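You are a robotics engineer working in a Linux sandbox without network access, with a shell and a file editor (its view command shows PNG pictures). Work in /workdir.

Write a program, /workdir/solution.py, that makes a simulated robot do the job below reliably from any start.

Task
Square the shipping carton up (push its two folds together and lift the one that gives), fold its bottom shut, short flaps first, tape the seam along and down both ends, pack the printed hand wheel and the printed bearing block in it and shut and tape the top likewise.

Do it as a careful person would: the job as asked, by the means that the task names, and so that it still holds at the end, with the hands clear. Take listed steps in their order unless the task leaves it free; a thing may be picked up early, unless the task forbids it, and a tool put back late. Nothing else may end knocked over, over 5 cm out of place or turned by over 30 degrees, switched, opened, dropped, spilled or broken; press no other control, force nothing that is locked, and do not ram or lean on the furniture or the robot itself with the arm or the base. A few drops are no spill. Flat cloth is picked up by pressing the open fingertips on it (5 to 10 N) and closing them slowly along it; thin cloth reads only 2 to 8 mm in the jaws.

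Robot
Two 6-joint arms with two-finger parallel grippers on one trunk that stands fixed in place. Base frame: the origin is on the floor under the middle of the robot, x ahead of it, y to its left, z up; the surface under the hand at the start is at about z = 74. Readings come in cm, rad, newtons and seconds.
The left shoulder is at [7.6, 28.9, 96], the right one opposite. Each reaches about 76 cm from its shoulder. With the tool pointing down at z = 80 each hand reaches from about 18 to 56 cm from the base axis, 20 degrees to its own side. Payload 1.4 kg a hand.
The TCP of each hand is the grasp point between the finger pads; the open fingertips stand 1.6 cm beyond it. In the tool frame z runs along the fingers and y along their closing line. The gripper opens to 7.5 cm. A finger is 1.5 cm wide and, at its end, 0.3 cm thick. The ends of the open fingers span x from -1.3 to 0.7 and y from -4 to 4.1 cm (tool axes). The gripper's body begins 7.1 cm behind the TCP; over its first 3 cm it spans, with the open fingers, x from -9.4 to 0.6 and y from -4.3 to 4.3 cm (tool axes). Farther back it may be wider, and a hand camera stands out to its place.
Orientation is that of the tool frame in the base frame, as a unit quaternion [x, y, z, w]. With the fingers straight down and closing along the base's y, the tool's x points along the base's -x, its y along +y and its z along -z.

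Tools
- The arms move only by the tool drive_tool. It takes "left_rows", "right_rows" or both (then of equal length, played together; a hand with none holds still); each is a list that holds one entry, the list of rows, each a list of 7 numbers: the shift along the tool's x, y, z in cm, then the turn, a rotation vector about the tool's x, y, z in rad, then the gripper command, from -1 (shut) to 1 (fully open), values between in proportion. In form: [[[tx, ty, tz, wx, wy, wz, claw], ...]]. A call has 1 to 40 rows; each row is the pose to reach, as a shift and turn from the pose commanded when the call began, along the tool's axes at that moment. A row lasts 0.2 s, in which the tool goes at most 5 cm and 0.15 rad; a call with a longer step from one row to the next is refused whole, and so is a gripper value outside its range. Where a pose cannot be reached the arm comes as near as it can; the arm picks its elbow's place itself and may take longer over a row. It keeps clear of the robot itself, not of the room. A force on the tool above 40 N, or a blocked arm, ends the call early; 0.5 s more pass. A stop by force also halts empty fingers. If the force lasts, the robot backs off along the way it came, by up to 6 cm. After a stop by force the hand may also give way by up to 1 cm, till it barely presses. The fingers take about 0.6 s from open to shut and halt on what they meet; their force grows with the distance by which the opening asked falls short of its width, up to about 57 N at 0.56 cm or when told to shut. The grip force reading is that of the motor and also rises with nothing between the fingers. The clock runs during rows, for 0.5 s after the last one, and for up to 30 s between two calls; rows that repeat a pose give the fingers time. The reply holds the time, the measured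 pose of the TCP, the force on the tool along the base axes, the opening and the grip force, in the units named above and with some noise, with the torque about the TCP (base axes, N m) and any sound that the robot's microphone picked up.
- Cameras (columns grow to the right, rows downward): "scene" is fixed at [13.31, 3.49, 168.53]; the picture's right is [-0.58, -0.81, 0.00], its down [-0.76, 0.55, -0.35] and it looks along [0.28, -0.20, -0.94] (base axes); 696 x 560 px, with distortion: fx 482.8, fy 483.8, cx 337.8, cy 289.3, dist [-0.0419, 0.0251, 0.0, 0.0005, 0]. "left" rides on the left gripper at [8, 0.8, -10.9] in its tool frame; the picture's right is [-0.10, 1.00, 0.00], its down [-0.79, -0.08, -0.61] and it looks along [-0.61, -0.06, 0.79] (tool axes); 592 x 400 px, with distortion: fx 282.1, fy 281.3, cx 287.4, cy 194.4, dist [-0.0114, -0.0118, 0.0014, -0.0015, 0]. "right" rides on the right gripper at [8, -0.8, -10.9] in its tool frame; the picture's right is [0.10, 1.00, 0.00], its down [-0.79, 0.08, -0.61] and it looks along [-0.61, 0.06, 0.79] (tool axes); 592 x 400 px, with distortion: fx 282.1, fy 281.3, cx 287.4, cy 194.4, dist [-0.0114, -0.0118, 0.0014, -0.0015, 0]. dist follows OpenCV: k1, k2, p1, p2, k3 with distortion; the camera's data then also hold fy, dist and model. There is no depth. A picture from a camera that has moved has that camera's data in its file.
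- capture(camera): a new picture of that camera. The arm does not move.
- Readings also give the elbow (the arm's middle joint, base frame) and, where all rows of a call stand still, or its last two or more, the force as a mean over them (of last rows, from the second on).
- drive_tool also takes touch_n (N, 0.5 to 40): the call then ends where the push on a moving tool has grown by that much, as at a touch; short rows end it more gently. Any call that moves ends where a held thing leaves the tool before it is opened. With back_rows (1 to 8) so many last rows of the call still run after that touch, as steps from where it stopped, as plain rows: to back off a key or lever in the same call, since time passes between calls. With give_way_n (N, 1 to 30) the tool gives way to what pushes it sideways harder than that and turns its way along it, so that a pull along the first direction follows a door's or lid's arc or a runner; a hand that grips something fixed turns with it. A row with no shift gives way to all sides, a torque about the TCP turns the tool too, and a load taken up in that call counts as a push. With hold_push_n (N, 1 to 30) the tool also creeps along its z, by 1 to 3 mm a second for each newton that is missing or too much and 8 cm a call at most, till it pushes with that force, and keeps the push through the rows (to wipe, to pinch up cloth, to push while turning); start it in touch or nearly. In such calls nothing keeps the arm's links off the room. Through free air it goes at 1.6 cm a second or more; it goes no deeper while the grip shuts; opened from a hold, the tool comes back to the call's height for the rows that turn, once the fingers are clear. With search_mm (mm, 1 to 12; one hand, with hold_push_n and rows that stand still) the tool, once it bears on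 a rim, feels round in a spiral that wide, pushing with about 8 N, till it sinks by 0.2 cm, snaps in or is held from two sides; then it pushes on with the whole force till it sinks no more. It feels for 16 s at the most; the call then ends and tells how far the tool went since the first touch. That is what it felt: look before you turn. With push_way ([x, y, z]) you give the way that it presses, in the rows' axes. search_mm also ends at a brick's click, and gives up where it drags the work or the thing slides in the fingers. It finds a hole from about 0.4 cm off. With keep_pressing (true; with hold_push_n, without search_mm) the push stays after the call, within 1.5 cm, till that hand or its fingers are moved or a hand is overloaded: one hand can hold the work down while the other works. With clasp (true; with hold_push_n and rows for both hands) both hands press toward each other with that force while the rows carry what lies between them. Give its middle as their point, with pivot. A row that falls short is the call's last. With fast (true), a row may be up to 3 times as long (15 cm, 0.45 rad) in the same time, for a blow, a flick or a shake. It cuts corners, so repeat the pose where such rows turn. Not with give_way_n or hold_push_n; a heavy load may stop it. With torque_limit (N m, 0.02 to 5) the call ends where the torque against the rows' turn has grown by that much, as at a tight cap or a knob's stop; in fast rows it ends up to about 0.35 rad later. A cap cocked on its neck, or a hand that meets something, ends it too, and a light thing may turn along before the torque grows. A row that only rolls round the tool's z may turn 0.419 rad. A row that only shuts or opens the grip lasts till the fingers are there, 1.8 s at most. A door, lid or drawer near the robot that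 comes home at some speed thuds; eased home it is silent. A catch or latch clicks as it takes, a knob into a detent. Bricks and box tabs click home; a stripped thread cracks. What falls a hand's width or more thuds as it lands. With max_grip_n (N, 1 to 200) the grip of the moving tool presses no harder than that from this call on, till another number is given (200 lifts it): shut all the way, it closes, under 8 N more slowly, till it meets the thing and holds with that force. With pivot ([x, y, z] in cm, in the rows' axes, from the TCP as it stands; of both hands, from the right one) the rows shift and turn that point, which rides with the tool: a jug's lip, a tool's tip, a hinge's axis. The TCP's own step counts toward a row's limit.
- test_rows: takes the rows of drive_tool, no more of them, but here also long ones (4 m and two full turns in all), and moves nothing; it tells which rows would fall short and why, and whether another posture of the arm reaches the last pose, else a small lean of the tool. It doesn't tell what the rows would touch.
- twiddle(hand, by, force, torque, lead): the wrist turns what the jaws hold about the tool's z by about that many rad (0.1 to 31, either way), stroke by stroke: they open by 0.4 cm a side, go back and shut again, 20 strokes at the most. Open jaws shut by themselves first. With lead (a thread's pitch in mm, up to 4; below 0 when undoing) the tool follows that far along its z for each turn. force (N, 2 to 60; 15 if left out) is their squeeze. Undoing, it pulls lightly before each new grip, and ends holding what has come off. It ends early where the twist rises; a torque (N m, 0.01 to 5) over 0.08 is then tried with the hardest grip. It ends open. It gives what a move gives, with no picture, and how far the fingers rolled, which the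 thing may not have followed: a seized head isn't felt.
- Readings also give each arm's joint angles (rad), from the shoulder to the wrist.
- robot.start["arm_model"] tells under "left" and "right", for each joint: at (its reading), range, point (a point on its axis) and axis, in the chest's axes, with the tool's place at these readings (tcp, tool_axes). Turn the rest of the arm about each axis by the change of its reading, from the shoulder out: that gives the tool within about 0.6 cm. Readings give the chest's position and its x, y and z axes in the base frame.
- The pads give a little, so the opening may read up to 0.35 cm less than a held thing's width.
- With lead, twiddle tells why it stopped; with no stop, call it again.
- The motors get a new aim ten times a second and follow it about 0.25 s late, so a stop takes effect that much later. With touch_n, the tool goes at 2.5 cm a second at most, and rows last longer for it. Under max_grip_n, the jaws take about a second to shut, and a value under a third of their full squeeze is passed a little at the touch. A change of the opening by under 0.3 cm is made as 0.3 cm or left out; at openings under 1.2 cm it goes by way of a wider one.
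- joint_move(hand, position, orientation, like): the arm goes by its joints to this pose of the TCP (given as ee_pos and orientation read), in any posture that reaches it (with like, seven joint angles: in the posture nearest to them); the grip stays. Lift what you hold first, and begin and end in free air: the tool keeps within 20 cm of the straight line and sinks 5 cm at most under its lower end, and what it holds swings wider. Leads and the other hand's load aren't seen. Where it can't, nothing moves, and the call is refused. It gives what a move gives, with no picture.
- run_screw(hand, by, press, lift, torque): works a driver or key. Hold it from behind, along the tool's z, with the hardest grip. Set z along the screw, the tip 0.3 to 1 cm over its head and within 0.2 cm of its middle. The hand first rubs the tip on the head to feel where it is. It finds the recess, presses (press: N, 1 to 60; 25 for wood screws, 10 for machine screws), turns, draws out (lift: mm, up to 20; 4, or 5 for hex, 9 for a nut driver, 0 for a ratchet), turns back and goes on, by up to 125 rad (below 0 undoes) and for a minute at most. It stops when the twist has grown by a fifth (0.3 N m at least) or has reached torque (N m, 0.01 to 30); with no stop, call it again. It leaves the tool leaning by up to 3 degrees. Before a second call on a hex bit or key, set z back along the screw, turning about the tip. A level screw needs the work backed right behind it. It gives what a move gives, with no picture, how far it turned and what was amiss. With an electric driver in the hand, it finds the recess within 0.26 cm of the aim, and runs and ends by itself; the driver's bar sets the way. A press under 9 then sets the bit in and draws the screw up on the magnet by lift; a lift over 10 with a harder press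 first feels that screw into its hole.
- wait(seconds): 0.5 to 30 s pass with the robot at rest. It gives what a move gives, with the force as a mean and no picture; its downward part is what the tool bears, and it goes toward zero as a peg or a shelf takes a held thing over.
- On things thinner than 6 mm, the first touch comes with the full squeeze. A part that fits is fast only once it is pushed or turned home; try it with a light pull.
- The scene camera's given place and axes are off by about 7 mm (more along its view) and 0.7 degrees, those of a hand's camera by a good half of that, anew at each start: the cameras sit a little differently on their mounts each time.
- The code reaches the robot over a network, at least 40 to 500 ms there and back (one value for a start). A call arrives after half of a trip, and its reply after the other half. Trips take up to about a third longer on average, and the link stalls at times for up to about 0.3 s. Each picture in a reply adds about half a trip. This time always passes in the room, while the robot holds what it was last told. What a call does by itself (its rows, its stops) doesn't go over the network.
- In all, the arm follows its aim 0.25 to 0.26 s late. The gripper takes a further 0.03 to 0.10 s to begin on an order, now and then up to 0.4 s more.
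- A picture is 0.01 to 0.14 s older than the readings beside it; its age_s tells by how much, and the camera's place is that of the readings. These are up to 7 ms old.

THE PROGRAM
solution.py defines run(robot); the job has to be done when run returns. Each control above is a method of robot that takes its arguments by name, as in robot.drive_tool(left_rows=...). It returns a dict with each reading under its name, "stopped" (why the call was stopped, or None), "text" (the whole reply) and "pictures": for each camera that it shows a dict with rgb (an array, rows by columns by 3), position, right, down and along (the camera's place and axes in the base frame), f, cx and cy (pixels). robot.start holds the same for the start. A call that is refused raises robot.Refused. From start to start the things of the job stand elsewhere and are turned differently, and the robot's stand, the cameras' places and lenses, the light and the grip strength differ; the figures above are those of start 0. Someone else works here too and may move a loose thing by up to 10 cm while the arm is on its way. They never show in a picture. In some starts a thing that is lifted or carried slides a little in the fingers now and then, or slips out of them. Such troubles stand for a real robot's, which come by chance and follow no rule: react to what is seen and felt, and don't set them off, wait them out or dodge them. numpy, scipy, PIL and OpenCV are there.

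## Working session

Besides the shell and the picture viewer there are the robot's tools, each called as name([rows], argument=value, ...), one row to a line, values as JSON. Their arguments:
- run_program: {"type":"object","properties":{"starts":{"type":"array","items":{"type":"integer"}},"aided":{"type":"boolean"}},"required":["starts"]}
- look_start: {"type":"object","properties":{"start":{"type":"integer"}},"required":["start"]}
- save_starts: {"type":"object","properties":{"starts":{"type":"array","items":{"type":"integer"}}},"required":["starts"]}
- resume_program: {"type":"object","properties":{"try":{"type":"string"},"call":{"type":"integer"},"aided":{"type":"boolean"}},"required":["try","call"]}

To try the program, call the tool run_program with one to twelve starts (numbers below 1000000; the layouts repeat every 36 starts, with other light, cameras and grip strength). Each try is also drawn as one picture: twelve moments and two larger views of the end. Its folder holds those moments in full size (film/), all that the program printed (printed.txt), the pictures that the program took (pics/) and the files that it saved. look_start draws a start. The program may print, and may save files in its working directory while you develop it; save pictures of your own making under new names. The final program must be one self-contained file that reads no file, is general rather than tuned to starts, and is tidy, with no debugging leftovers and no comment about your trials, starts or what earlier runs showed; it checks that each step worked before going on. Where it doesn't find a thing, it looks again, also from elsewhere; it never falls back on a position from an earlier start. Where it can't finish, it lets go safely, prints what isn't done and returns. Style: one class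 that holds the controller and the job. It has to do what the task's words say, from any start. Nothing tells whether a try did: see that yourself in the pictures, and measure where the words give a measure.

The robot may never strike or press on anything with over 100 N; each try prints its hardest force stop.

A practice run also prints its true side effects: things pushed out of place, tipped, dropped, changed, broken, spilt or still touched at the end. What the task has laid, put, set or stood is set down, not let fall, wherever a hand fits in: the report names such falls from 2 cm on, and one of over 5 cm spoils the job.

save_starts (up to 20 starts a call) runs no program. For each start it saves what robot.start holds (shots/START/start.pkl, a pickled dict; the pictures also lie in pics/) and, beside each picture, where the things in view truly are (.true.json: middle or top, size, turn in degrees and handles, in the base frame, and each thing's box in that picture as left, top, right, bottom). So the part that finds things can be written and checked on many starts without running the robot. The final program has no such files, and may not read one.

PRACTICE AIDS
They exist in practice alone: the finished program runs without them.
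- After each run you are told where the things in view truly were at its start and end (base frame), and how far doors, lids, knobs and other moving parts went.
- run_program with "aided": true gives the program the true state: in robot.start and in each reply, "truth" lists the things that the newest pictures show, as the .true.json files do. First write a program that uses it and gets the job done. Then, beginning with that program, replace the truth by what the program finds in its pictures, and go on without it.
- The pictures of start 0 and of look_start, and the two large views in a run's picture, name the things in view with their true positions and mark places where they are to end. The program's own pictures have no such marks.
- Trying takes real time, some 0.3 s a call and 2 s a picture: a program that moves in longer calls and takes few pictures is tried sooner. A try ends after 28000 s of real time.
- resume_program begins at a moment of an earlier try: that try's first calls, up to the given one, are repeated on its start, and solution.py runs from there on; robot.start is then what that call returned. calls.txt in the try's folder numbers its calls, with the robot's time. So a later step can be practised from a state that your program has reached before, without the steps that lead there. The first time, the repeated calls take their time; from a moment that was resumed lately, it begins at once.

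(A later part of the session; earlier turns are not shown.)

```bash
cd /workdir && cat src/5_tape.py
```

```text
    # ---------------------------------------------------------------- the tape gun

    def gun_pose(self, gun, hold, grip=GUN_GRIP):
        return gun.centre + Rz(gun.yaw) @ grip, Rz(gun.yaw) @ hold

    @staticmethod
    def gun_load(hold, grip):
        return np.column_stack([(GUN_BALLS[:, :3] - grip) @ hold, GUN_BALLS[:, 3]])

    def taping_ease(self, gun):
        """How well the right hand can take the gun for taping as it lies."""
        pose = self.gun_pose(gun, GUN_HOLD)
        return self.ease("right", [pose, self.above(pose, 8)], 5.2, ("gun", "arm"))

    def take_gun(self, hold, grip=GUN_GRIP):
        """Takes the gun by its handle. Gives the place where it lay."""
        self.travel({"right": (*self.above(self.gun_pose(self.things["gun"], hold, grip), 8), 6.5)})
        gun = self.see_close("right", "gun")
        self.gun_home, self.gun_taken = self.gun_home if self.gun_taken else gun, True
        pose = self.gun_pose(gun, hold, grip)
        self.follow({"right": [self.above(pose, 5), pose]}, speed=1.5)
        del self.things["gun"]
        if not 1.5 < self.grip(0, "right") < 3.2:
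            self.follow({"right": [(*pose, 6.5), self.above(pose, 8)]})
            raise Trouble("the fingers missed the gun's handle")
        self.load["right"] = self.gun_load(hold, grip)
        self.put_down["right"] = lambda: self.bring_gun(gun, hold, grip)
        return gun

    def lift_gun(self, hold, grip=GUN_GRIP):
        self.follow({"right": [self.carrying(self.shifted("right", 7 * Z), hold, grip)]}, speed=1.2, hold=0)

    def bring_gun(self, goal, hold, grip=GUN_GRIP):
        self.give_room("right")
        pose = self.gun_pose(goal, hold, grip)
        self.travel({"right": self.carrying((pose[0] + 7 * Z, pose[1]), hold, grip)}, speed=2.5)
        self.set_gun_down(goal, hold, grip)

    def carrying(self, pose, hold, grip, share=1.0):
        return pushing("right", pose, ((GUN_MIDDLE - grip) @ hold, share * GUN_WEIGHT * Z))

    def set_gun_down(self, gun, hold, grip=GUN_GRIP):
        pose = self.gun_pose(gun, hold, grip)
        self.follow({"right": [self.carrying((pose[0] + 0.6 * Z, pose[1]), hold, grip), pose]}, speed=1)
        self.let_go("right", "gun")
        self.things["gun"] = gun
        self.follow({"right": [self.above(pose, 8)]}, hold=0)

    def swivel_gun(self, goal):
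        """Takes the gun from its handle's end and lays it at the goal."""
        gun, options = self.things["gun"], []
        for pitch, roll, back in product((0, 12, 24, 36), (0, -10, -20), (0, 2.5)):
            hold, grip = Rx(roll) @ Ry(-pitch) @ DOWN, GUN_GRIP - back * X
            poses = [self.gun_pose(place, hold, grip) for place in (gun, goal)]
            ease = self.ease("right", poses + [self.above(pose, 8) for pose in poses], 5.2, ("gun", "arm"))
            options.append((ease - pitch / 200 - back / 10 + roll / 50, hold, grip))
        _, hold, grip = max(options, key=lambda option: option[0])
        gun = self.take_gun(hold, grip)
        first, last = (self.gun_pose(place, hold, grip) for place in (gun, goal))
        if abs(first[0][1] - last[0][1]) > 12:
            self.lift_gun(hold, grip)
            return self.bring_gun(goal, hold, grip)
        self.follow({"right": [self.carrying((p + 2 * Z, R), hold, grip) for p, R in
                               (first, between(first, last, 0.5), last)]}, speed=1.2, turn=0.09, hold=0)
        self.set_gun_down(goal, hold, grip)

    def gun_rest(self):
        """Where to lay the gun so that the hand gets the grip that taping needs: at home, or swung round near it."""
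        if self.taping_ease(self.gun_home) >= 0.9:
            return self.gun_home
        handle = self.gun_pose(self.gun_home, DOWN)[0]
        handle[0] = min(handle[0], max(self.edge + 11, 33))
        places = [Thing(handle - Rz(yaw) @ GUN_GRIP, yaw) for yaw in range(20, 85, 5)]
        return max(places, key=lambda place: self.taping_ease(place) - place.yaw / 1000)

    # ---------------------------------------------------------------- taping

    def seam_axes(self):
        """Axes along the seam away from the robot, to its left and up."""
        return Rz(self.long_axis())

    def roller_pose(self, place, pitch):
        """The hand's pose that puts the gun's roller at a place, given in the seam's axes from the middle of the top.
        An offset to the side comes mostly from the gun sitting askew in the fingers."""
        gun = self.seam_axes() @ Ry(pitch) @ Rx(90) @ Ry(2 * self.offset[1])
        return self.rim() + BOARD / 2 * Z + self.seam_axes() @ place + gun @ (GUN_GRIP - ROLLER), gun @ GUN_HOLD

    def roller_command(self, place, pitch, force=(0, 0, 0)):
        return pushing("right", self.roller_pose(place + self.trim + self.offset, pitch),
                       ((GUN_MIDDLE - GUN_GRIP) @ GUN_HOLD, GUN_WEIGHT * Z),
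                       ((ROLLER - GUN_GRIP) @ GUN_HOLD, self.seam_axes() @ force))

    def roller(self):
        """Where the readings put the roller, in the seam's axes."""
        p, R = self.pose("right")
        return (p + R @ GUN_HOLD.T @ (ROLLER - GUN_GRIP) - self.rim() - BOARD / 2 * Z) @ self.seam_axes() - self.offset

    def roll(self, place, pitch, force=(0, 0, 0), steer=(1, 1, 1), tries=1, speed=0.8):
        """Moves the roller and corrects its place along the axes that are steered. Counts the rips of drawn tape."""
        rips = 0
        for _ in range(tries):
            self.follow({"right": [self.roller_command(place, pitch, force)]}, speed=speed)
            rips += self.heard.count("rip")
            error = (place - self.roller()) * steer
            self.trim = np.clip(self.trim + 0.7 * error, -2.5, 2.5)
            if np.abs(error).max() < 0.3:
                break
        return rips

    def feel(self, place, pitch, toward, force=2.5):
        """Pushes the gun on a face of the carton that it should meet at this place, and corrects the offset by that."""
        for depth in (0, 1.5, 3):
            self.roll(place + depth * toward, pitch, force * toward, 1 - np.abs(toward))
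            beyond = (self.roller() - place) @ toward
            if beyond < depth + 0.6:
                self.offset = self.offset + beyond * toward
                return
        raise Trouble("the gun does not meet the carton")

    def gun_joints(self, way):
        """The right arm's joint angles along a way of the roller, and the least room to their limits."""
        solved = [inverse("right", self.roller_pose(V(*place), pitch)) for *place, pitch in way]
        return np.array([q for q, _ in solved]), min(reach for _, reach in solved)

    def press_seam(self, along, stops, skews, way):
        """Ease and commands, one for each (height, force, opening), for the left hand to bear on both long flaps
        while the gun goes its way."""
        right, options = self.gun_joints(way)[0], []
        for skew, tilt in product(skews, (42, 50, 58)):
            R = leaning(heading(self.long_axis() + skew), tilt)
            poses = [(*touching("left", self.rim() + self.seam_axes() @ V(along, 0, BOARD / 2 + height), R, -force * Z,
                                V(0.6, 0, 1.6)), width) for height, force, width in stops]
            left = np.tile(inverse("left", poses[-1])[0], (len(way), 1))
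            room = self.clearance("left", left, stops[-1][2], ("carton",), right).min()
            options.append((min(self.ease("left", poses), room / 2 + 0.5) + room / 1000, poses))
        return max(options, key=lambda option: option[0])

    def flap_press(self):
        return self.press_seam(-3, ((7, 0, 7.5), (4, 0, 7.5), (2, 6, 7), (1, 10.5, 6), (0.5, 13, 5.5), (0, 15, 5)), (-25,), FAR_WAY)

    def anchor_press(self):
        return self.press_seam(5, [(5, 0, 1.5), (0.3, 0, 1.5)] + [(0, force, 1.5) for force in (8, 13, 17)], (-75, -60, -45), NEAR_WAY)

    def bear_down(self, poses):
        """Presses the left hand on the seam, through these poses or until it presses hard enough."""
        self.travel({"left": poses[0]})
        if self.way_out.get("right") is None:
            self.check_carton()
        self.way_out["left"] = lambda: self.follow({"left": [poses[1][:2], poses[0][:2]]}, speed=1.5, hold=0)
        for way in [poses[1:3]] + [[pose] for pose in poses[3:]]:
            self.follow({"left": way}, speed=1)
            if self.now["left_wrist_force"][2] > 24:
                return

    def leave_seam(self):
        """Takes the roller off the carton and upward, which cuts the tape."""
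        along, _, height = self.roller()
        along += 2 * np.sign(along) * (height < 0)
        pitch = np.interp(along, (-11, -7, -2, 3, 9), (46, 50, 65, 78, 86))
        self.follow({"right": [self.roller_command(V(along, 0, height), pitch)]}, speed=0.8)
        self.follow({"right": [self.roller_command(V(along, 0, 8), max(pitch, 60))]}, speed=1.5)

    def tape(self):
        """Holds the long flaps down and rolls tape up the far wall, along the seam and down the near wall."""
        self.trim, self.offset = np.zeros(3), np.zeros(3)
        self.give_room("right")
        rest = self.gun_rest()
        self.take_gun(GUN_HOLD)
        self.lift_gun(GUN_HOLD)
        self.bear_down(self.flap_press()[1])
        if self.tip("left")[2] > self.rim()[2] + 2.4:
            raise Trouble("the long flaps don't lie flat")
        self.set_flaps(1, 90)
        self.travel({"right": self.roller_command(V(7.5, -6, 5), 86)}, speed=2.5)
        self.way_out["right"] = self.leave_seam
        self.feel_for_carton()
        self.tape_wall(REACH, 88, -4.5 * X, (-2.6, -4, -5.2, -4, -2.6, -0.9))
        self.tape_far_end()
        self.way_out.pop("left")()
        self.travel({"left": self.shifted("left", self.seam_axes() @ V(-2, 20, 2))})
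        self.tape_top()
        self.roll_top(-7.7, 2)
        self.bear_down(self.anchor_press()[1])
        self.tape_near_end()
        self.tape_wall(-REACH, 36, V(4.2, 0, -0.5), (-2.6, -1.2, -2.6, -4, -5.2))
        self.rolled = True
        for hand in HANDS[::-1]:
            self.way_out.pop(hand)()
        self.bring_gun(rest, GUN_HOLD)

    def tape_wall(self, along, pitch, force, heights):
        """Rolls up and down a wall, and again a little to the side until the tape rips to the end of the way."""
        middle, total = self.offset[1], 0
        for attempt, aside in enumerate(ASIDE):
            self.offset[1] = middle + aside
            if attempt:
                self.roll(V(along + np.sign(along) * 0.8, 0, heights[0]), pitch, tries=2)
            rips = [self.roll(V(along, 0, height), pitch, force, (0, 1, 1)) for height in heights]
            total += sum(rips)
            if sum(rips) >= 2 and any(rips[-2:]):
                return
        if total < 4:
            raise Trouble("the tape does not take on the end wall")
        self.offset[1] = middle

    def feel_for_carton(self):
        """Touches the carton's top and far wall with the gun, to learn how far off the readings are."""
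        self.roll(V(7.5, -6, 3.2), 86)
        self.feel(V(7.5, -6, ROLLER_RADIUS), 86, -Z, 3.5)
        self.follow({"right": [self.roller_command(place, 87) for place in (V(7.5, -6, 3), V(REACH + 2, 0, 3))]}, hold=0)
        self.roll(V(REACH + 2, 0, -3), 88, tries=2, speed=1.5)
        self.feel(V(REACH, 0, -3), 88, -X)

    def roll_top(self, along, force=7):
        """Rolls to a place on the seam. Gives the count of rips, or None if the roller has dropped over an edge."""
        rips = self.roll(V(along, 0, ROLLER_RADIUS), np.interp(along, *SEAM_PITCH), -force * Z, (1, 1, 0))
        drop = ROLLER_RADIUS + 0.5 - self.roller()[2]
        if drop < 1:
            self.offset[2] -= drop
            return rips

    def land(self, along):
        """Sets the roller on the seam from above."""
        pitch = np.interp(along, *SEAM_PITCH)
        self.roll(V(along, 0, 3.2), pitch, tries=2)
        self.roll(V(along, 0, ROLLER_RADIUS), pitch, -3.5 * Z, (1, 1, 0))
        self.offset[2] += self.roller()[2] - ROLLER_RADIUS

    def tape_far_end(self):
        """Lifts the roller over the far edge, sets it down and rolls back to that edge."""
        def climb():
            self.trim[0] = 0
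            self.roll(V(REACH + 0.8, 0, -0.5), 88, steer=(0, 1, 0))
            self.roll(V(REACH + 0.3, 0, 3.2), 86, tries=2)
            self.land(7.6)
        climb()
        for along in (7.6, 8.4, 9.1, 9.7, 10.2):
            if self.roll_top(along) is None:
                return climb()

    def tape_top(self):
        """Rolls along the seam. Where the tape stops ripping, it sets the roller down anew, a little to the side."""
        along, ripped, attempt, middle = 7.6, 7.6, 0, self.offset[1]
        while along > -7.8:
            rips, reached = self.roll_top(along), self.roller()[0]
            along -= 0.9
            if rips and reached < ripped - 0.5:
                ripped, attempt, middle = reached, 0, self.offset[1]
            elif reached < ripped - 3.2:
                attempt += 1
                if attempt > 4:
                    raise Trouble("the tape does not take on the seam")
                self.trim[:2] = 0
                self.roll(V(reached, 0, 3.2), np.interp(reached, *SEAM_PITCH))
                self.offset[1], along = middle + 1.25 * ASIDE[attempt], min(ripped + 0.5, 7.6)
                self.land(along)

    def tape_near_end(self):
        """Rolls on until the roller drops over the near edge, and feels for the wall below it."""
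        for along in np.arange(-7.7, -15, -0.7):
            if self.roll_top(along, 6) is None:
                break
        else:
            raise Trouble("the gun does not find the near edge")
        self.offset[0] += self.roller()[0] + REACH - 0.6
        self.trim[0] = 0
        self.roll(V(-REACH - 1.2, 0, -1.5), 36, steer=(1, 1, 0))
        self.roll(V(-REACH - 1.2, 0, -3), 36, tries=2)
        self.feel(V(-REACH, 0, -3), 36, X)

    # ---------------------------------------------------------------- the job

    def next_step(self):
        """What is to be done next, by what was last seen: its name, the action and how often it may be tried."""
        carton, top = self.carton, self.taped > 0
        if not self.stands:
            return "find the things", self.survey, 3
        end, gun = "top" if top else "bottom", self.things["gun"]
        if self.taped == 2:
            if np.linalg.norm(gun.centre - self.gun_home.centre) > 2.5 or abs(wrap(gun.yaw - self.gun_home.yaw)) > 14:
                return "put the tape gun back", lambda: self.swivel_gun(self.gun_home), 5
            return None
        if not standing(carton):
            if carton.shear < 30:
                return "open the flat carton", self.open_up, 16
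            return "stand the carton " + ("on its bottom" if top else "up"), self.stand_up, 4
        if top != self.top_is_up():
            return "turn the carton over", self.tip_over, 4 * top
        for name in PARTS:
            if top and name not in self.packed:
                return "pack the " + name, lambda: self.pack(name), 6
        long, short = carton.flaps[int(top), ::2].min(), carton.flaps[int(top), 1::2].min()
        shorts, longs = (f"fold the {kind} {end} flaps" for kind in ("short", "long"))
        for_shorts, for_longs = (f"turn the carton for its {kind} {end} flaps" for kind in ("short", "long"))
        spread, place = f"spread the long {end} flaps", self.stands[top][0] if top else self.square_place()
        across = self.stands_at(place, 90, np.clip(self.tries[for_shorts] / 2, 1 if top else 2, 2))
        flat = 80 + 6 * across + 5 * self.tries[longs] - 2.5 * self.short_folds * (self.short_folds - 1)  # or the long ones jam
        if long < 35 and short < flat:
            if not top and abs(carton.shear - 90) > 6 and carton.flaps[0, 1::2].max() < 20:
                if not self.stands_at(place, 90, 4):
                    return "turn the carton to square it", lambda: self.turn(place, 90), 4
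                return "square the carton", self.twist, 5
            if not across:
                return for_shorts, lambda: self.turn(place, 90), 7
            if self.jammed or (short < 15 and 3.5 < carton.flaps[int(top), ::2].max() and not self.tries[spread]):
                return spread, self.spread, 4
            return shorts, lambda: self.fold(0), 10
        if long < 35:
            half_shut = carton.flaps[int(top), ::2].max() > 35
            if not self.stands_at(*self.stands[top], np.clip(self.tries[for_longs] / 2, 1 + half_shut, 2)):
                return for_longs, lambda: self.turn(*self.stands[top]), 9
            return longs, lambda: self.fold(1), 4
        if not self.stands_at(*self.stands[top], 2) and self.tries["slide the carton to tape its " + end] < 3:
            return "slide the carton to tape its " + end, lambda: self.shove(*self.stands[top]), 3
        if self.taping_ease(gun) < 0.5:
            return "lay the gun ready", lambda: self.swivel_gun(self.gun_rest()), 10
        return "tape the " + end, self.tape, 5

    def let_loose(self):
        """After a trouble: draws the hands back and sets down what they still hold."""
        self.wait(1)
        for hand in HANDS:
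            if self.load[hand] is not None and self.now[hand + "_width"] < 0.6:
                self.load[hand] = None
                del self.put_down[hand]
                self.way_out.pop(hand, None)
        for hand in HANDS[::-1]:
            self.attempt(lambda: self.withdraw(hand))
        for put_down in list(self.put_down.values()):
            put_down()

    def attempt(self, *actions):
        """Runs the actions, up to the first trouble. Tells whether there was none."""
        try:
            for action in actions:
                action()
            return True
        except (Trouble, self.robot.Refused) as trouble:
            self.trouble = str(trouble)
            return False

    def run(self):
        while step := self.next_step():
            name, action, limit = step
            self.tries[name] += 1
            checks = [self.see_carton, self.find_missing] if self.stands else []
            if self.tries[name] > limit or not (self.attempt(action, *checks) or any(
                    self.attempt(self.let_loose, *checks) for _ in range(3))):
                self.attempt(self.let_loose)
                print("Not done: could not", name, "nor do what comes after it. Last trouble:", self.trouble)
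                return
        print("Done: the carton is packed and taped.")


def run(robot):
    Job(robot).run()
```

```bash
cd /workdir && cat src/3_see.py
```

```text
    # ---------------------------------------------------------------- seeing

    def capture(self, camera):
        """A view by a camera, set right as far as that is known, with the arms blanked out."""
        self.now = {**self.now, **self.robot.capture(camera=camera)}
        view = view_of(self.now["pictures"][camera])
        if camera == "scene":
            view = view._replace(lens=view.lens + self.lens_error)
            view = against(view, self.backdrop) if self.backdrop else view
        else:
            (read, read_axes), (place, axes) = self.read(camera), self.pose(camera)
            view = view._replace(eye=place + axes @ read_axes.T @ (view.eye - read), axes=axes @ read_axes.T @ view.axes)
        for hand in set(HANDS) - {camera}:
            middles, radii = arm_balls(hand, self.joints(hand), self.width[hand], self.load[hand])
            for pixel, distance, radius in zip(project(view, middles), depth(view, middles), radii + 1):
                if distance > radius and np.abs(pixel).max() < 3000:
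                    cv2.circle(view.open, tuple(np.int32(pixel)), int(radius * view.lens[0] / distance), 0, -1)
        return view

    def sight(self, hand, q, targets):
        """Room between an arm and the scene camera's lines of sight to the targets."""
        middles, radii = arm_balls(hand, q, self.width[hand], self.load[hand])
        offset = middles - self.eye
        along = np.maximum(offset @ unit(targets - self.eye).T, 0)
        return (np.sqrt(np.maximum((offset ** 2).sum(-1)[..., None] - along ** 2, 0)).min(-1) - radii).min(-1)

    def look(self, targets):
        """Takes the arms out of the scene camera's view of the targets and gives that view."""
        goals = {}
        for hand in HANDS:
            now = self.joints(hand)
            if self.sight(hand, now, targets) > 1.5:
                continue
            poses = [(V(6, 30 * SIDE[hand], height) + reach * heading(SIDE[hand] * swing),
                      Rz(SIDE[hand] * swing) @ leaning(X, tilt))
                     for swing, reach, height, tilt in product(range(-15, 106, 15), (24, 32, 42), (86, 98), (0, 30))]
            poses = [pose for pose in poses if inverse(hand, pose)[1] > 0.1]
            q = np.array([inverse(hand, pose)[0] for pose in poses])
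            merit = (np.minimum(self.sight(hand, q, targets), 4) + 10 * np.minimum(self.clearance(hand, q, without=("arm",)) - 4, 0)
                     - np.abs(q - now).max(1) - 0.3 * np.abs(q - now).sum(1))
            if np.abs(q - now).max(1)[np.argmax(merit)] > 0.1:
                goals[hand] = poses[np.argmax(merit)]
        if goals:
            self.travel(goals)
        return self.capture("scene")

    def views(self, targets, count=4):
        """One view of the targets after another: by the scene camera, then by the hands' cameras, each time from the
        place that shows best what they haven't shown yet."""
        if self.overhead:
            yield self.look(targets)
        options, wanted = [], np.ones(len(targets))
        for hand, swing, reach, height, tilt in product(HANDS, range(-75, 76, 15), range(20, 50, 6), (96, 102), (0, 12, 25)):
            p, R = V(6, 30 * SIDE[hand], height) + reach * heading(swing), leaning(heading(swing), tilt)
            q, room = inverse(hand, (p, R))
            if room > 0.05 and self.clearance(hand, q, 7.5, ("arm",)) > 2:
                rays = unit(targets - p - R @ LENS)
                ahead, aside = np.degrees(np.arcsin(rays @ R[:, :2] * (-1, 1))).T
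                shown = ramp(np.abs(ahead - 28), 25, 15) * ramp(np.abs(aside), 40, 25)
                options.append((shown * rays[:, 2] ** 2, hand, (p, R, 7.5)))
        for _ in range(min(count, len(options))):
            shown, hand, pose = options.pop(np.argmax([option[0] @ wanted for option in options]))
            wanted *= 1 - 0.9 * shown
            options = [(merit * (0.5 if apart(other, pose)[0] < 8 else 1), by, other) for merit, by, other in options]
            self.give_room(hand)
            self.travel({hand: pose})
            self.wait(0.5)
            yield self.capture(hand)
            if self.overhead:
                yield self.capture("scene")

    def survey(self):
        """Finds the table's edges and the things on it, and sets the arms and the scene camera right."""
        self.carton, self.things, self.backdrop, self.edge = None, {}, None, 18
        self.see_layout()
        self.calibrate()
        self.see_layout()
        if self.overhead:
            self.backdrop = blanked(self.capture("scene"), self.carton, 6)
        self.find_missing()
        self.gun_home = self.things["gun"]
        self.plan_stands()

    def see_layout(self):
        found = False
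        for view in self.views(V(*product((28, 45, 62), range(-62, 26, 12), [TABLE])), 7):
            found = found or self.see_table(view)
            if found:
                low = (self.carton.centre[0] + 8, -50)
                share, place, yaw = spot(blanked(view, self.carton), "leaflet", low, (95, 20), range(-16, 17, 8))
                if share > 0.3:
                    self.leaflet = Thing(place - X, yaw - 2)
                    return
        raise Trouble("the " + ("leaflet" if found else "carton") + " is not to be seen")

    def see_table(self, view):
        """Reads the flat carton, the loose things and the table's edges from a view, if the whole carton shows in it."""
        share, place, yaw = spot(view, "flat carton", (25, -50), (68, 20), range(-90, 90, 10))
        guesses = [resting(place, Rz(yaw + flip) @ LYING, 2, (0, 0, 0, 0)) for flip in (0, 180)]
        if share < 0.6 or in_sight(view, guesses[0]) < 0.75:
            return False
        judge = carton_judge(view)
        self.carton = self.seen = max((fit_carton(judge, guess, 0.4) for guess in guesses), key=lambda fit: fit[0])[1]
        self.things = {name: thing for name in SIZE if (thing := self.locate(view, name))}
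        places = np.array([thing.centre for thing in self.things.values()] + [self.carton.centre + V(-9, 12, 0)])
        edge, side = table_edges(view)
        self.edge, self.side = min(edge, places[:, 0].min() - 2), max(side, places[:, 1].max() + 2)
        return True

    def vantages(self, hand):
        """Poses from which a hand's camera sees the flat carton's whole outline, from one side after another."""
        for aside in (0, 35, -35, 18, -18):
            toward, options = heading(azimuth(self.carton.centre - SHOULDER * V(1, -SIDE[hand], 1)) + aside), []
            for tilt, distance, ahead in product(range(0, 41, 5), (34, 38, 42, 46), (25, 30)):
                eye, R = self.carton.centre - distance * leaning(toward, tilt + ahead)[:, 2], leaning(toward, tilt)
                q, reach = inverse(hand, (eye - R @ LENS, R))
                if reach > 0.1 and self.clearance(hand, q, 0, ("arm",)) > 3:
                    cut = ramp(unit(panels(self.carton) - eye) @ R[:, 0], -0.1, 0.1).max()
                    options.append((tilt + ahead + distance + 80 * cut, (eye - R @ LENS, R)))
            if options:
                yield min(options, key=lambda option: option[0])[1]

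    def calibrate(self):
        """Finds the errors of the joints' readings and of the scene camera that best explain how the flat carton shows
        to the hands' cameras."""
        carton, sightings = self.carton, []

        def miss(x):
            misses = [x]
            for hand, pose, middle, axes in sightings:
                own = x[3:12] if hand == "left" else x[12:]
                p, R = actual(hand, pose, own[:6] * SLACK)
                misses += [(p + R @ (middle + 0.3 * own[6:]) - carton.centre - V(*doubt * x[:2], BOARD)) / 0.25,
                           Rot.from_matrix(R @ axes @ carton.axes.T @ Rz(-0.6 * doubt * x[2])).as_rotvec() / 0.015]
            return np.concatenate(misses)
        x, doubt = np.zeros(21), 0.9 if self.overhead else 4
        for hand in HANDS:
            self.give_room(hand)
            count = 0
            for pose in self.vantages(hand):
                self.travel({hand: (*pose, 0)})
                self.wait(0.5)
                view = self.capture(hand)
                seen, (p, R) = sighting(view, carton), self.pose(hand)
                if misfit(view, seen) < 0.15:
                    sightings.append((hand, nominal(hand, (p, R), self.slack[hand]), R.T @ (seen.centre - p), R.T @ seen.axes))
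                    x = least_squares(miss, x, loss="soft_l1", f_scale=1.5).x
                    self.slack = {"left": x[3:9] * SLACK, "right": x[12:18] * SLACK}
                    count += 1
                if count == 3:
                    break
            if not count:
                raise Trouble("the " + hand + " hand's camera does not see the carton")
        self.carton = self.seen = resting(carton.centre + doubt * x[:3], Rz(0.6 * doubt * x[2]) @ carton.axes, carton.shear, carton.flaps)
        view = self.capture("scene")
        self.lens_error[2:] += project(view, carton.centre) - project(view, self.carton.centre)

    def locate(self, view, name, near=None, least=0.5):
        """A part or the gun as it shows in a view, anywhere on the table or near a place; or None."""
        low, high = ((16, -80 if name == "gun" else -50), (82, 36)) if near is None else (near - 12, near + 12)
        found = spot(view, name, low, high, YAWS[name])
        if name == "block" and found[0] < 0.48:
            found = max(found, spot(view, "block on its side", low, high, range(-180, 180, 20)), key=lambda option: option[0])
        share, place, yaw = found
        return Thing(place + SIZE[name][2] / 2 * Z, yaw) if share > least and place[0] > self.edge - 2 else None

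    def find(self, name):
        """Looks for a loose thing all over the table. A part may be in the carton."""
        areas = [V(*product((28, 45, 62), range(-64, -15, 12) if name == "gun" else range(-22, 27, 12), [TABLE]))]
        fits_in = name in PARTS and self.top_is_up()
        if fits_in:
            areas.insert(0, self.carton.centre + V(*product((-4, 4), (-4, 4), [-3])))
        found = (self.locate(view, name, least=0.35 if name in PARTS else 0.5) for view in chain(*map(self.views, areas)))
        thing = next(filter(None, found), None)
        if thing and fits_in and box_distance(thing.centre + Z, carton_box(self.carton)) < 0:
            self.packed.add(name)
        elif thing:
            self.things[name] = thing
            self.packed.discard(name)
        elif name not in self.packed:
            raise Trouble("the " + name + " is not to be seen")

    def find_missing(self):
        for name in sorted(set(SIZE) - set(self.things) - self.packed):
            self.find(name)

    def see_close(self, hand, name):
        """Looks at a thing with the hand that is about to take it."""
        known = self.things.pop(name)
        thing = self.locate(self.capture(hand), name, known.centre, 0.15 if name == "gun" else 0.3)
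        if thing is None:
            raise Trouble("the " + name + " is gone")
        turned = wrap(thing.yaw - known.yaw, 360 if name == "gun" else 180) * (name != "wheel")
        shift = thing.centre - known.centre
        off = np.linalg.norm(shift + (Rz(known.yaw + turned) - Rz(known.yaw)) @ GUN_GRIP * (name == "gun"))
        if off > 2.5 or abs(turned) > 20:
            self.things[name], self.seen_close = thing, name
            raise Trouble("the " + name + " was moved")
        trust = np.interp(max(off, abs(turned) / 7), (1.2, 2.5), (0.35, 0.8))
        self.things[name] = Thing(known.centre + trust * shift, known.yaw + trust * turned)
        return self.things[name]

    def see_carton(self):
        """Sees how the carton lies now, starting from how it should, and where the other things are. Gives the view."""
        for view in self.views(np.vstack([panels(self.carton), panels(self.seen)]).reshape(-1, 3)):
            judge = carton_judge(view)
            folded = standing(self.carton) and self.seen.flaps[int(self.top_is_up()), ::2].min() > 40
            bends = range(42, 97, 6) if folded else range(-30, 121, 6)
            merit, carton = fit_carton(judge, self.carton, 1.3, bends)
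            for limit, guesses in ((0.08, lambda: [fit_carton(judge, self.carton, 4)[1], self.seen]),
                                   (0.2, lambda: tumbled(view, judge, self.seen))):
                for guess in guesses() if misfit(view, carton) > limit else []:
                    merit, carton = max((merit + 10, carton), fit_carton(judge, guess, 2, bends), key=lambda fit: fit[0])
                    merit = judge(carton)
            if misfit(view, carton) < 0.25 and in_sight(view, carton) > 0.6:
                self.carton = self.seen = carton
                self.jammed = self.jammed and carton.flaps[int(self.top_is_up()), 1::2].min() < 15
                if self.rolled:
                    self.taped, self.rolled = self.taped + bool(not standing(carton) or tape_shows(view, carton)), False
                for name in set(self.things) - {self.seen_close}:
                    thing = self.things[name]
                    self.things[name] = self.locate(blanked(view, carton), name, thing.centre, 0.62) or thing
                self.seen_close = None
                return view
        raise Trouble("the carton is not to be seen")

    def check_carton(self):
        """Makes sure that the carton was not moved while the hands came to it."""
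        if not self.overhead:
            return
        judge = carton_judge(self.capture("scene"))
        merit, carton = fit_carton(judge, self.carton, 4)
        if merit > judge(self.carton) + 45 and apart(carton, self.carton)[0] > 2:
            self.carton = carton
            raise Trouble("the carton was moved")
```

```bash
cd /workdir && cat src/2_ctrl.py
```

```text
class Job:
    def __init__(self, robot):
        self.robot, self.now = robot, robot.start
        self.slack = {hand: np.zeros(6) for hand in HANDS}
        self.command = {hand: self.read(hand) for hand in HANDS}
        self.width, self.adrift = {hand: 7.5 for hand in HANDS}, set()
        self.load = {hand: None for hand in HANDS}  # balls that cover what a hand holds
        self.put_down, self.way_out = {}, {}  # for a hand, how to be rid of what it holds, and how to leave the work
        self.random = np.random.default_rng(0)
        self.heard, self.trouble = "", "none"
        self.eye, self.lens_error = V(*robot.start["pictures"]["scene"]["position"]), np.zeros(4)
        self.backdrop = None  # the scene camera's first view, without the carton
        self.overhead = unit(self.eye - MIDDLE)[2] > 0.35  # else only the hands' cameras are of use
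        self.edge, self.side = 20.0, 30.0  # the table's near and left edges
        self.leaflet = Thing(V(57, 8, TABLE), 0)  # the middle of its foot
        self.carton, self.seen = None, None  # as it should lie, and as it was last seen
        self.things, self.stands = {}, {}
        self.seen_close = None  # a thing that a hand's camera has just placed better than the scene camera can
        self.gun_home, self.gun_taken = None, False
        self.packed, self.taped, self.rolled = set(), 0, False  # rolled: taped, but not yet seen to be
        self.tries, self.failed_grasps = Counter(), []
        self.jammed, self.short_folds = False, 0  # the short flaps: barred by a long one, and how often pushed in
        self.crease_height = 0.8  # of the flat carton's fold, for the fingertips
        self.trim, self.offset = np.zeros(3), np.zeros(3)  # of the roller: command against reading, reading against truth

    # ---------------------------------------------------------------- controller

    def read(self, hand):
        return V(*self.now[hand + "_ee_pos"]), Rot.from_quat(self.now[hand + "_orientation"]).as_matrix()

    def reading(self, hand):
        return actual(hand, self.read(hand), self.slack[hand])

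    def aim(self, hand):
        return actual(hand, self.command[hand], self.slack[hand])

    def joints(self, hand):
        """Joint angles, with the give that the motors don't read."""
        read, told = inverse(hand, self.reading(hand))[0], inverse(hand, self.aim(hand))[0]
        return read + FLEX * np.clip(read - told, -0.3, 0.3)

    def pose(self, hand):
        return forward(hand, self.joints(hand))

    def tip(self, hand):
        p, R = self.pose(hand)
        return p + R @ TIP

    def play(self, rows, **options):
        """Drives the hands through rows of (pose, opening)."""
        commands = {hand: [(nominal(hand, pose, self.slack[hand]), width) for pose, width in row] for hand, row in rows.items()}
        self.heard = ""
        for first in range(0, max(map(len, rows.values())), 40):
            batch = {hand: commands[hand][first:first + 40] for hand in rows}
            call = {}
            for hand in batch:
                p0, R0 = self.command[hand]
                call[hand + "_rows"] = [[
                    [*map(float, R0.T @ (p - p0)), *map(float, Rot.from_matrix(R0.T @ R).as_rotvec()),
                     float(np.clip(width / 3.75 - 1, -1, 1))] for (p, R), width in batch[hand]]]
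            self.now = self.robot.drive_tool(**call, **options)
            self.heard += "".join(line for line in self.now["text"].split("\n") if "heard" in line)
            stop = self.now["stopped"]
            short = re.search(r"(\w+) hand out of reach.*?row (\d+).*?short by ([\d.]+) cm", self.now["text"])
            for hand in batch:
                poses = [self.command[hand]] + [pose for pose, _ in batch[hand]]
                self.command[hand], self.width[hand] = batch[hand][-1]
                if short:  # that row was the call's last
                    reached, missed = poses[int(short[2]) - 1:][:2]
                    lack = float(short[3]) / max(apart(reached, missed)[0], float(short[3]), 0.01)
                    self.command[hand] = between(missed, reached, lack * (hand == short[1]))
                    self.adrift.add(short[1])
                    if max(apart(self.command[hand], commands[hand][-1][0]) / V(3, 0.3)) > 1:
                        stop = stop or "the " + short[1] + " arm was held back"
            if stop:
                for hand in HANDS if self.now["stopped"] else batch:
                    self.command[hand] = self.read(hand)
                    self.adrift.add(hand)
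                loosed = re.search(r"row (\d+) \((\w+) hand\): the held thing left", stop)
                if not loosed or self.load[loosed[2]] is not None or self.width[loosed[2]] < 1:
                    raise Trouble(stop)
                done = first + int(loosed[1]) - 1  # open fingers have only left what they pushed
                self.follow({hand: [(*row[done][0], row[done][1])] for hand, row in rows.items()}, hold=0)
                return self.play({hand: row[done:] for hand, row in rows.items()}, **options)

    def settle(self, hand):
        """Rows count from the last command, which is only roughly known after a stop: this sets it anew."""
        p, R = self.command[hand]
        with suppress(self.robot.Refused):
            self.now = self.robot.joint_move(hand=hand, position=p.tolist(), like=list(self.now[hand + "_joint angles"]),
                                             orientation=Rot.from_matrix(R).as_quat().tolist())
            self.adrift.remove(hand)

    def follow(self, ways, speed=2.0, turn=0.11, hold=1, **options):
        """Moves the hands in step along straight lines. A way is a list of poses, each with an opening or without."""
        last = {hand: (*self.aim(hand), self.width[hand]) for hand in ways}
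        rows = {hand: [] for hand in ways}
        for stops in zip(*ways.values()):
            goal = {hand: (*stop, last[hand][2])[:3] for hand, stop in zip(ways, stops)}
            count = max(1, *[int(np.ceil(max(apart(last[hand], goal[hand]) / V(speed, turn)))) for hand in ways])
            for hand, share in product(ways, np.arange(1, count + 1) / count):
                width = last[hand][2] + share * (goal[hand][2] - last[hand][2])
                rows[hand].append((between(last[hand], goal[hand], share), width))
            last = goal
        self.play({hand: row + row[-1:] * hold for hand, row in rows.items()}, **options)

    def touch(self, hand, goal, lead=1.0):
        """Moves a hand toward a goal in short steps. Tells whether it met something after the lead, in which the
        joints' friction builds up."""
        start = self.aim(hand)
        way, length = unit(goal[0] - start[0]), np.linalg.norm(goal[0] - start[0])
        free = None
        for gone in np.arange(lead, length + 0.2, 0.35):
            self.follow({hand: [between(start, goal, gone / length)]}, speed=0.5, hold=2)
            push = -V(*self.now[hand + "_wrist_force"]) @ way
            free = min(push, 4) if free is None else free
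            if push > max(free, 0) + 3.2:
                return True
        return False

    def shifted(self, hand, shift):
        return self.aim(hand)[0] + shift, self.aim(hand)[1]

    def grip(self, width, *hands, force=200):
        self.play({hand: [(self.aim(hand), width)] * 5 for hand in hands}, max_grip_n=force)
        return min(self.now[hand + "_width"] for hand in hands)

    def wait(self, seconds):
        self.now = self.robot.wait(seconds=seconds)

    # ---------------------------------------------------------------- free moves

    def foot(self, y):
        """How far out the table is free in front of the leaflet."""
        x, middle, _ = self.leaflet.centre
        return x - 1 - sin(self.leaflet.yaw) * np.clip(y - middle, -21, 21)

    def clearance(self, hand, q, width=None, without=(), other=None):
        """Room between an arm at these joint angles and everything else; other is the other arm's joint angles."""
        middles, radii = arm_balls(hand, q, self.width[hand] if width is None else width, self.load[hand])
        x, y, z = np.moveaxis(middles, -1, 0)
        room = [np.where(x > self.edge - radii, z - TABLE, 99),
                np.max([(self.foot(y) - x) * cos(LEAN) + (z - TABLE) * sin(LEAN), z - 101, y - self.leaflet.centre[1] - 22], 0),
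                np.where(np.arange(len(radii)) < 4, 99, box_distance(middles, TRUNK)),
                np.linalg.norm(middles[..., :2] - POST, axis=-1) - POST_RADIUS]
        if self.carton and "carton" not in without:
            room.append(box_distance(middles, carton_box(self.carton)))
        balls = [thing_balls(name, thing) for name, thing in self.things.items() if name not in without]
        for ball in balls:
            room.append((np.linalg.norm(middles[..., None, :] - ball[:, :3], axis=-1) - ball[:, 3]).min(-1))
        if "arm" not in without:
            second = OTHER[hand]
            there, sizes = arm_balls(second, self.joints(second) if other is None else other, self.width[second],
                                     self.load[second])
            room.append((np.linalg.norm(middles[..., None, :] - there[..., None, :, :], axis=-1) - sizes).min(-1) - 1)
        body = np.linalg.norm(middles[..., None, 12:, :] - middles[..., :6, None, :], axis=-1) - radii[:6, None]
        stretch = (middles[..., 10, 0] - 6) * np.cos(q[..., 0]) - (SIDE[hand] * middles[..., 10, 1] - 30) * np.sin(q[..., 0])
        return np.min([(np.min(room, 0) - radii).min(-1), (body - radii[12:]).min((-1, -2)) + 1.5, stretch - 8], 0)

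    def route(self, hand, start, goal, other):
        """Joint angles from start to goal, closely spaced: a straight line, bowed so that it keeps clear of everything."""
        ends = self.clearance(hand, np.array([start, goal]), other=other) - 0.2

        def path(bows, step):
            share = np.linspace(0, 1, int(np.abs(goal - start).max() / step) + 8)[:, None]
            return start + share * (goal - start) + np.sin(np.pi * share * V(1, 2)) @ np.reshape(bows, (-1, 2, 6))

        def lack(q, margin, growth):
            need = np.min([room + growth * np.abs(q - end).max(-1) for room, end in zip(ends, (start, goal))], 0)
            beyond = np.maximum(LOW + 0.01 - q, q - HIGH + 0.01).max(-1)
            return np.maximum(np.minimum(need, margin) - self.clearance(hand, q, other=other), 0) + 30 * np.maximum(beyond, 0)

        def cost(bows):
            q = path(bows, 0.12)
            middles = arm_balls(hand, q, self.width[hand], self.load[hand])[0][..., 12:, :]
            length = np.linalg.norm(np.diff(middles, axis=1), axis=-1).sum(1).mean(-1)
            return length + 0.5 * middles[..., -1, 2].max(1) + 8 * (lack(q, 3, 15) ** 2).sum(1)

        def slope(bows):
            costs = cost(bows + np.vstack([np.zeros(12), 0.005 * np.eye(12)]))
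            return costs[0], (costs[1:] - costs[0]) / 0.005
        if lack(path(np.zeros(12), 0.04), 3, 15).max() < 0.3:
            return path(np.zeros(12), 0.04)[0]
        for spread, margin in ((0, 2), (0.2, 2), (0.35, 1.2), (0.5, 1.2), (0.35, 0.3), (0.7, 0.3), (0.7, 0)):
            tries = self.random.normal(0, spread, (60 if spread else 1, 12)) * np.repeat((1, 0.4), 6)
            bows = minimize(slope, tries[np.argmin(cost(tries))], jac=True, method="L-BFGS-B", options={"maxfun": 25}).x
            if lack(path(bows, 0.04), margin, 3 * margin).max() < 0.3:
                return np.clip(path(bows, 0.04)[0], LOW, HIGH)
        raise Trouble("there is no free way for the " + hand + " arm")

    def travel(self, goals, speed=4.0):
        """Takes the hands through free air to their goals: poses, each with an opening or without."""
        if any(inverse(hand, goal)[1] < 0 for hand, goal in goals.items()):
            raise Trouble("a pose is out of reach")
        at = {hand: np.clip(inverse(hand, self.aim(hand))[0], LOW + 0.01, HIGH - 0.01) for hand in HANDS}
        ends = {hand: inverse(hand, goal)[0] for hand, goal in goals.items()}
        order = sorted(goals, key=lambda hand: -min(3, self.clearance(hand, ends[hand], other=at[OTHER[hand]])))
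        rows, steps = {}, {}
        for hand in order:
            q = self.route(hand, at[hand], ends[hand], at[OTHER[hand]])
            at[hand] = ends[hand]
            poses = list(zip(*forward(hand, q)))
            effort = np.cumsum([0] + [max(apart(a, b) / V(speed, speed / 32)) + 1e-9 for a, b in zip(poses, poses[1:])])
            marks = np.linspace(0, effort[-1], int(effort[-1]) + 2)[1:]
            steps[hand] = np.column_stack([np.interp(marks, effort, joint) for joint in q.T])
        count = max(map(len, steps.values()))
        padded = {hand: np.vstack([q] + [q[-1:]] * (count - len(q))) for hand, q in steps.items()}
        together = len(goals) == 2 and self.clearance("left", padded["left"], other=padded["right"]).min() >= min(
            2, self.clearance("left", padded["left"][[0, -1]], other=padded["right"][[0, -1]]).min() - 0.3)
        for hand in order:
            rows[hand] = [(pose, self.width[hand]) for pose in zip(*forward(hand, (padded if together else steps)[hand]))]
            rows[hand] += [(rows[hand][-1][0], (*goals[hand], self.width[hand])[2])]
        for group in [order] if together else [[hand] for hand in order]:
            self.play({hand: rows[hand] for hand in group})
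        for hand in sorted(self.adrift & set(goals)):
            self.settle(hand)

    def ease(self, hand, poses, width=None, without=("carton", "arm")):
        """How well an arm gets to these poses: at 1 it has room to spare, under 0 it can't."""
        solved = [inverse(hand, pose) for pose in poses]
        reach = min(room for _, room in solved) / 0.15
        if reach < 0:
            return reach - 1
        return min(reach, (self.clearance(hand, np.array([q for q, _ in solved]), width, without).min() + 0.8) / 0.8, 1)

    def best_pair(self, options, width):
        """Of several ways for each hand, the two that the arms can best go at the same time."""
        rated = [[(self.ease(hand, way, width), way, arm_balls(hand, [inverse(hand, pose)[0] for pose in way], width)[0][:, :16])
                  for way in options[hand]] for hand in HANDS]

        def merit(pair):
            (ease, _, left), (other_ease, _, right) = pair
            room = (np.linalg.norm(left[:, :, None] - right[:, None], axis=-1) - RADII[:16, None] - RADII[:16]).min()
            return 2 * min(ease, other_ease, room / 2 - 0.5) + 0.1 * (ease + other_ease)
        return {hand: way for hand, (_, way, _) in zip(HANDS, max(product(*rated), key=merit))}

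    def give_room(self, hand):
        """Takes the other arm out of this one's way."""
        other = OTHER[hand]
        if SIDE[other] * self.aim(other)[0][1] < 35:
            self.travel({other: (V(30, 48 * SIDE[other], 97), Rz(35 * SIDE[other]) @ DOWN)})

    def withdraw(self, hand):
        """Draws a hand straight back from what it touches. Fingers leave the way they point, or upward."""
        if hand in self.way_out:
            self.way_out.pop(hand)()
        if self.clearance(hand, self.joints(hand)) > 3:
            return
        p, R = self.reading(hand)
        self.follow({hand: [(p, R)]}, hold=0)
        if self.load[hand] is None and self.now[hand + "_grasp_force"] > 5 and self.now[hand + "_width"] > 0.1:
            self.grip(4, hand)
        ways = [unit(up * Z - R[:, 2]) for up in (0, 0.5, 1, 3)]
        if self.load[hand] is not None and len(self.load[hand]) > 1:
            ways = [Z] + [unit(heading(angle) + up * Z) for angle in range(0, 360, 45) for up in (0.2, 1)]
        options = []
        for way, length in product(ways, (4, 8, 12, 17)):
            solved = [inverse(hand, (p + share * length * way, R)) for share in (0.3, 0.6, 1)]
            if min(reach for _, reach in solved) > 0:
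                room = np.minimum(self.clearance(hand, np.array([q for q, _ in solved])), 3.5)
                options.append((room @ (0.1, 0.1, 1) - length / 30, (p + length * way, R)))
        if options:
            self.follow({hand: [max(options, key=lambda option: option[0])[1]]}, speed=1.2)
```

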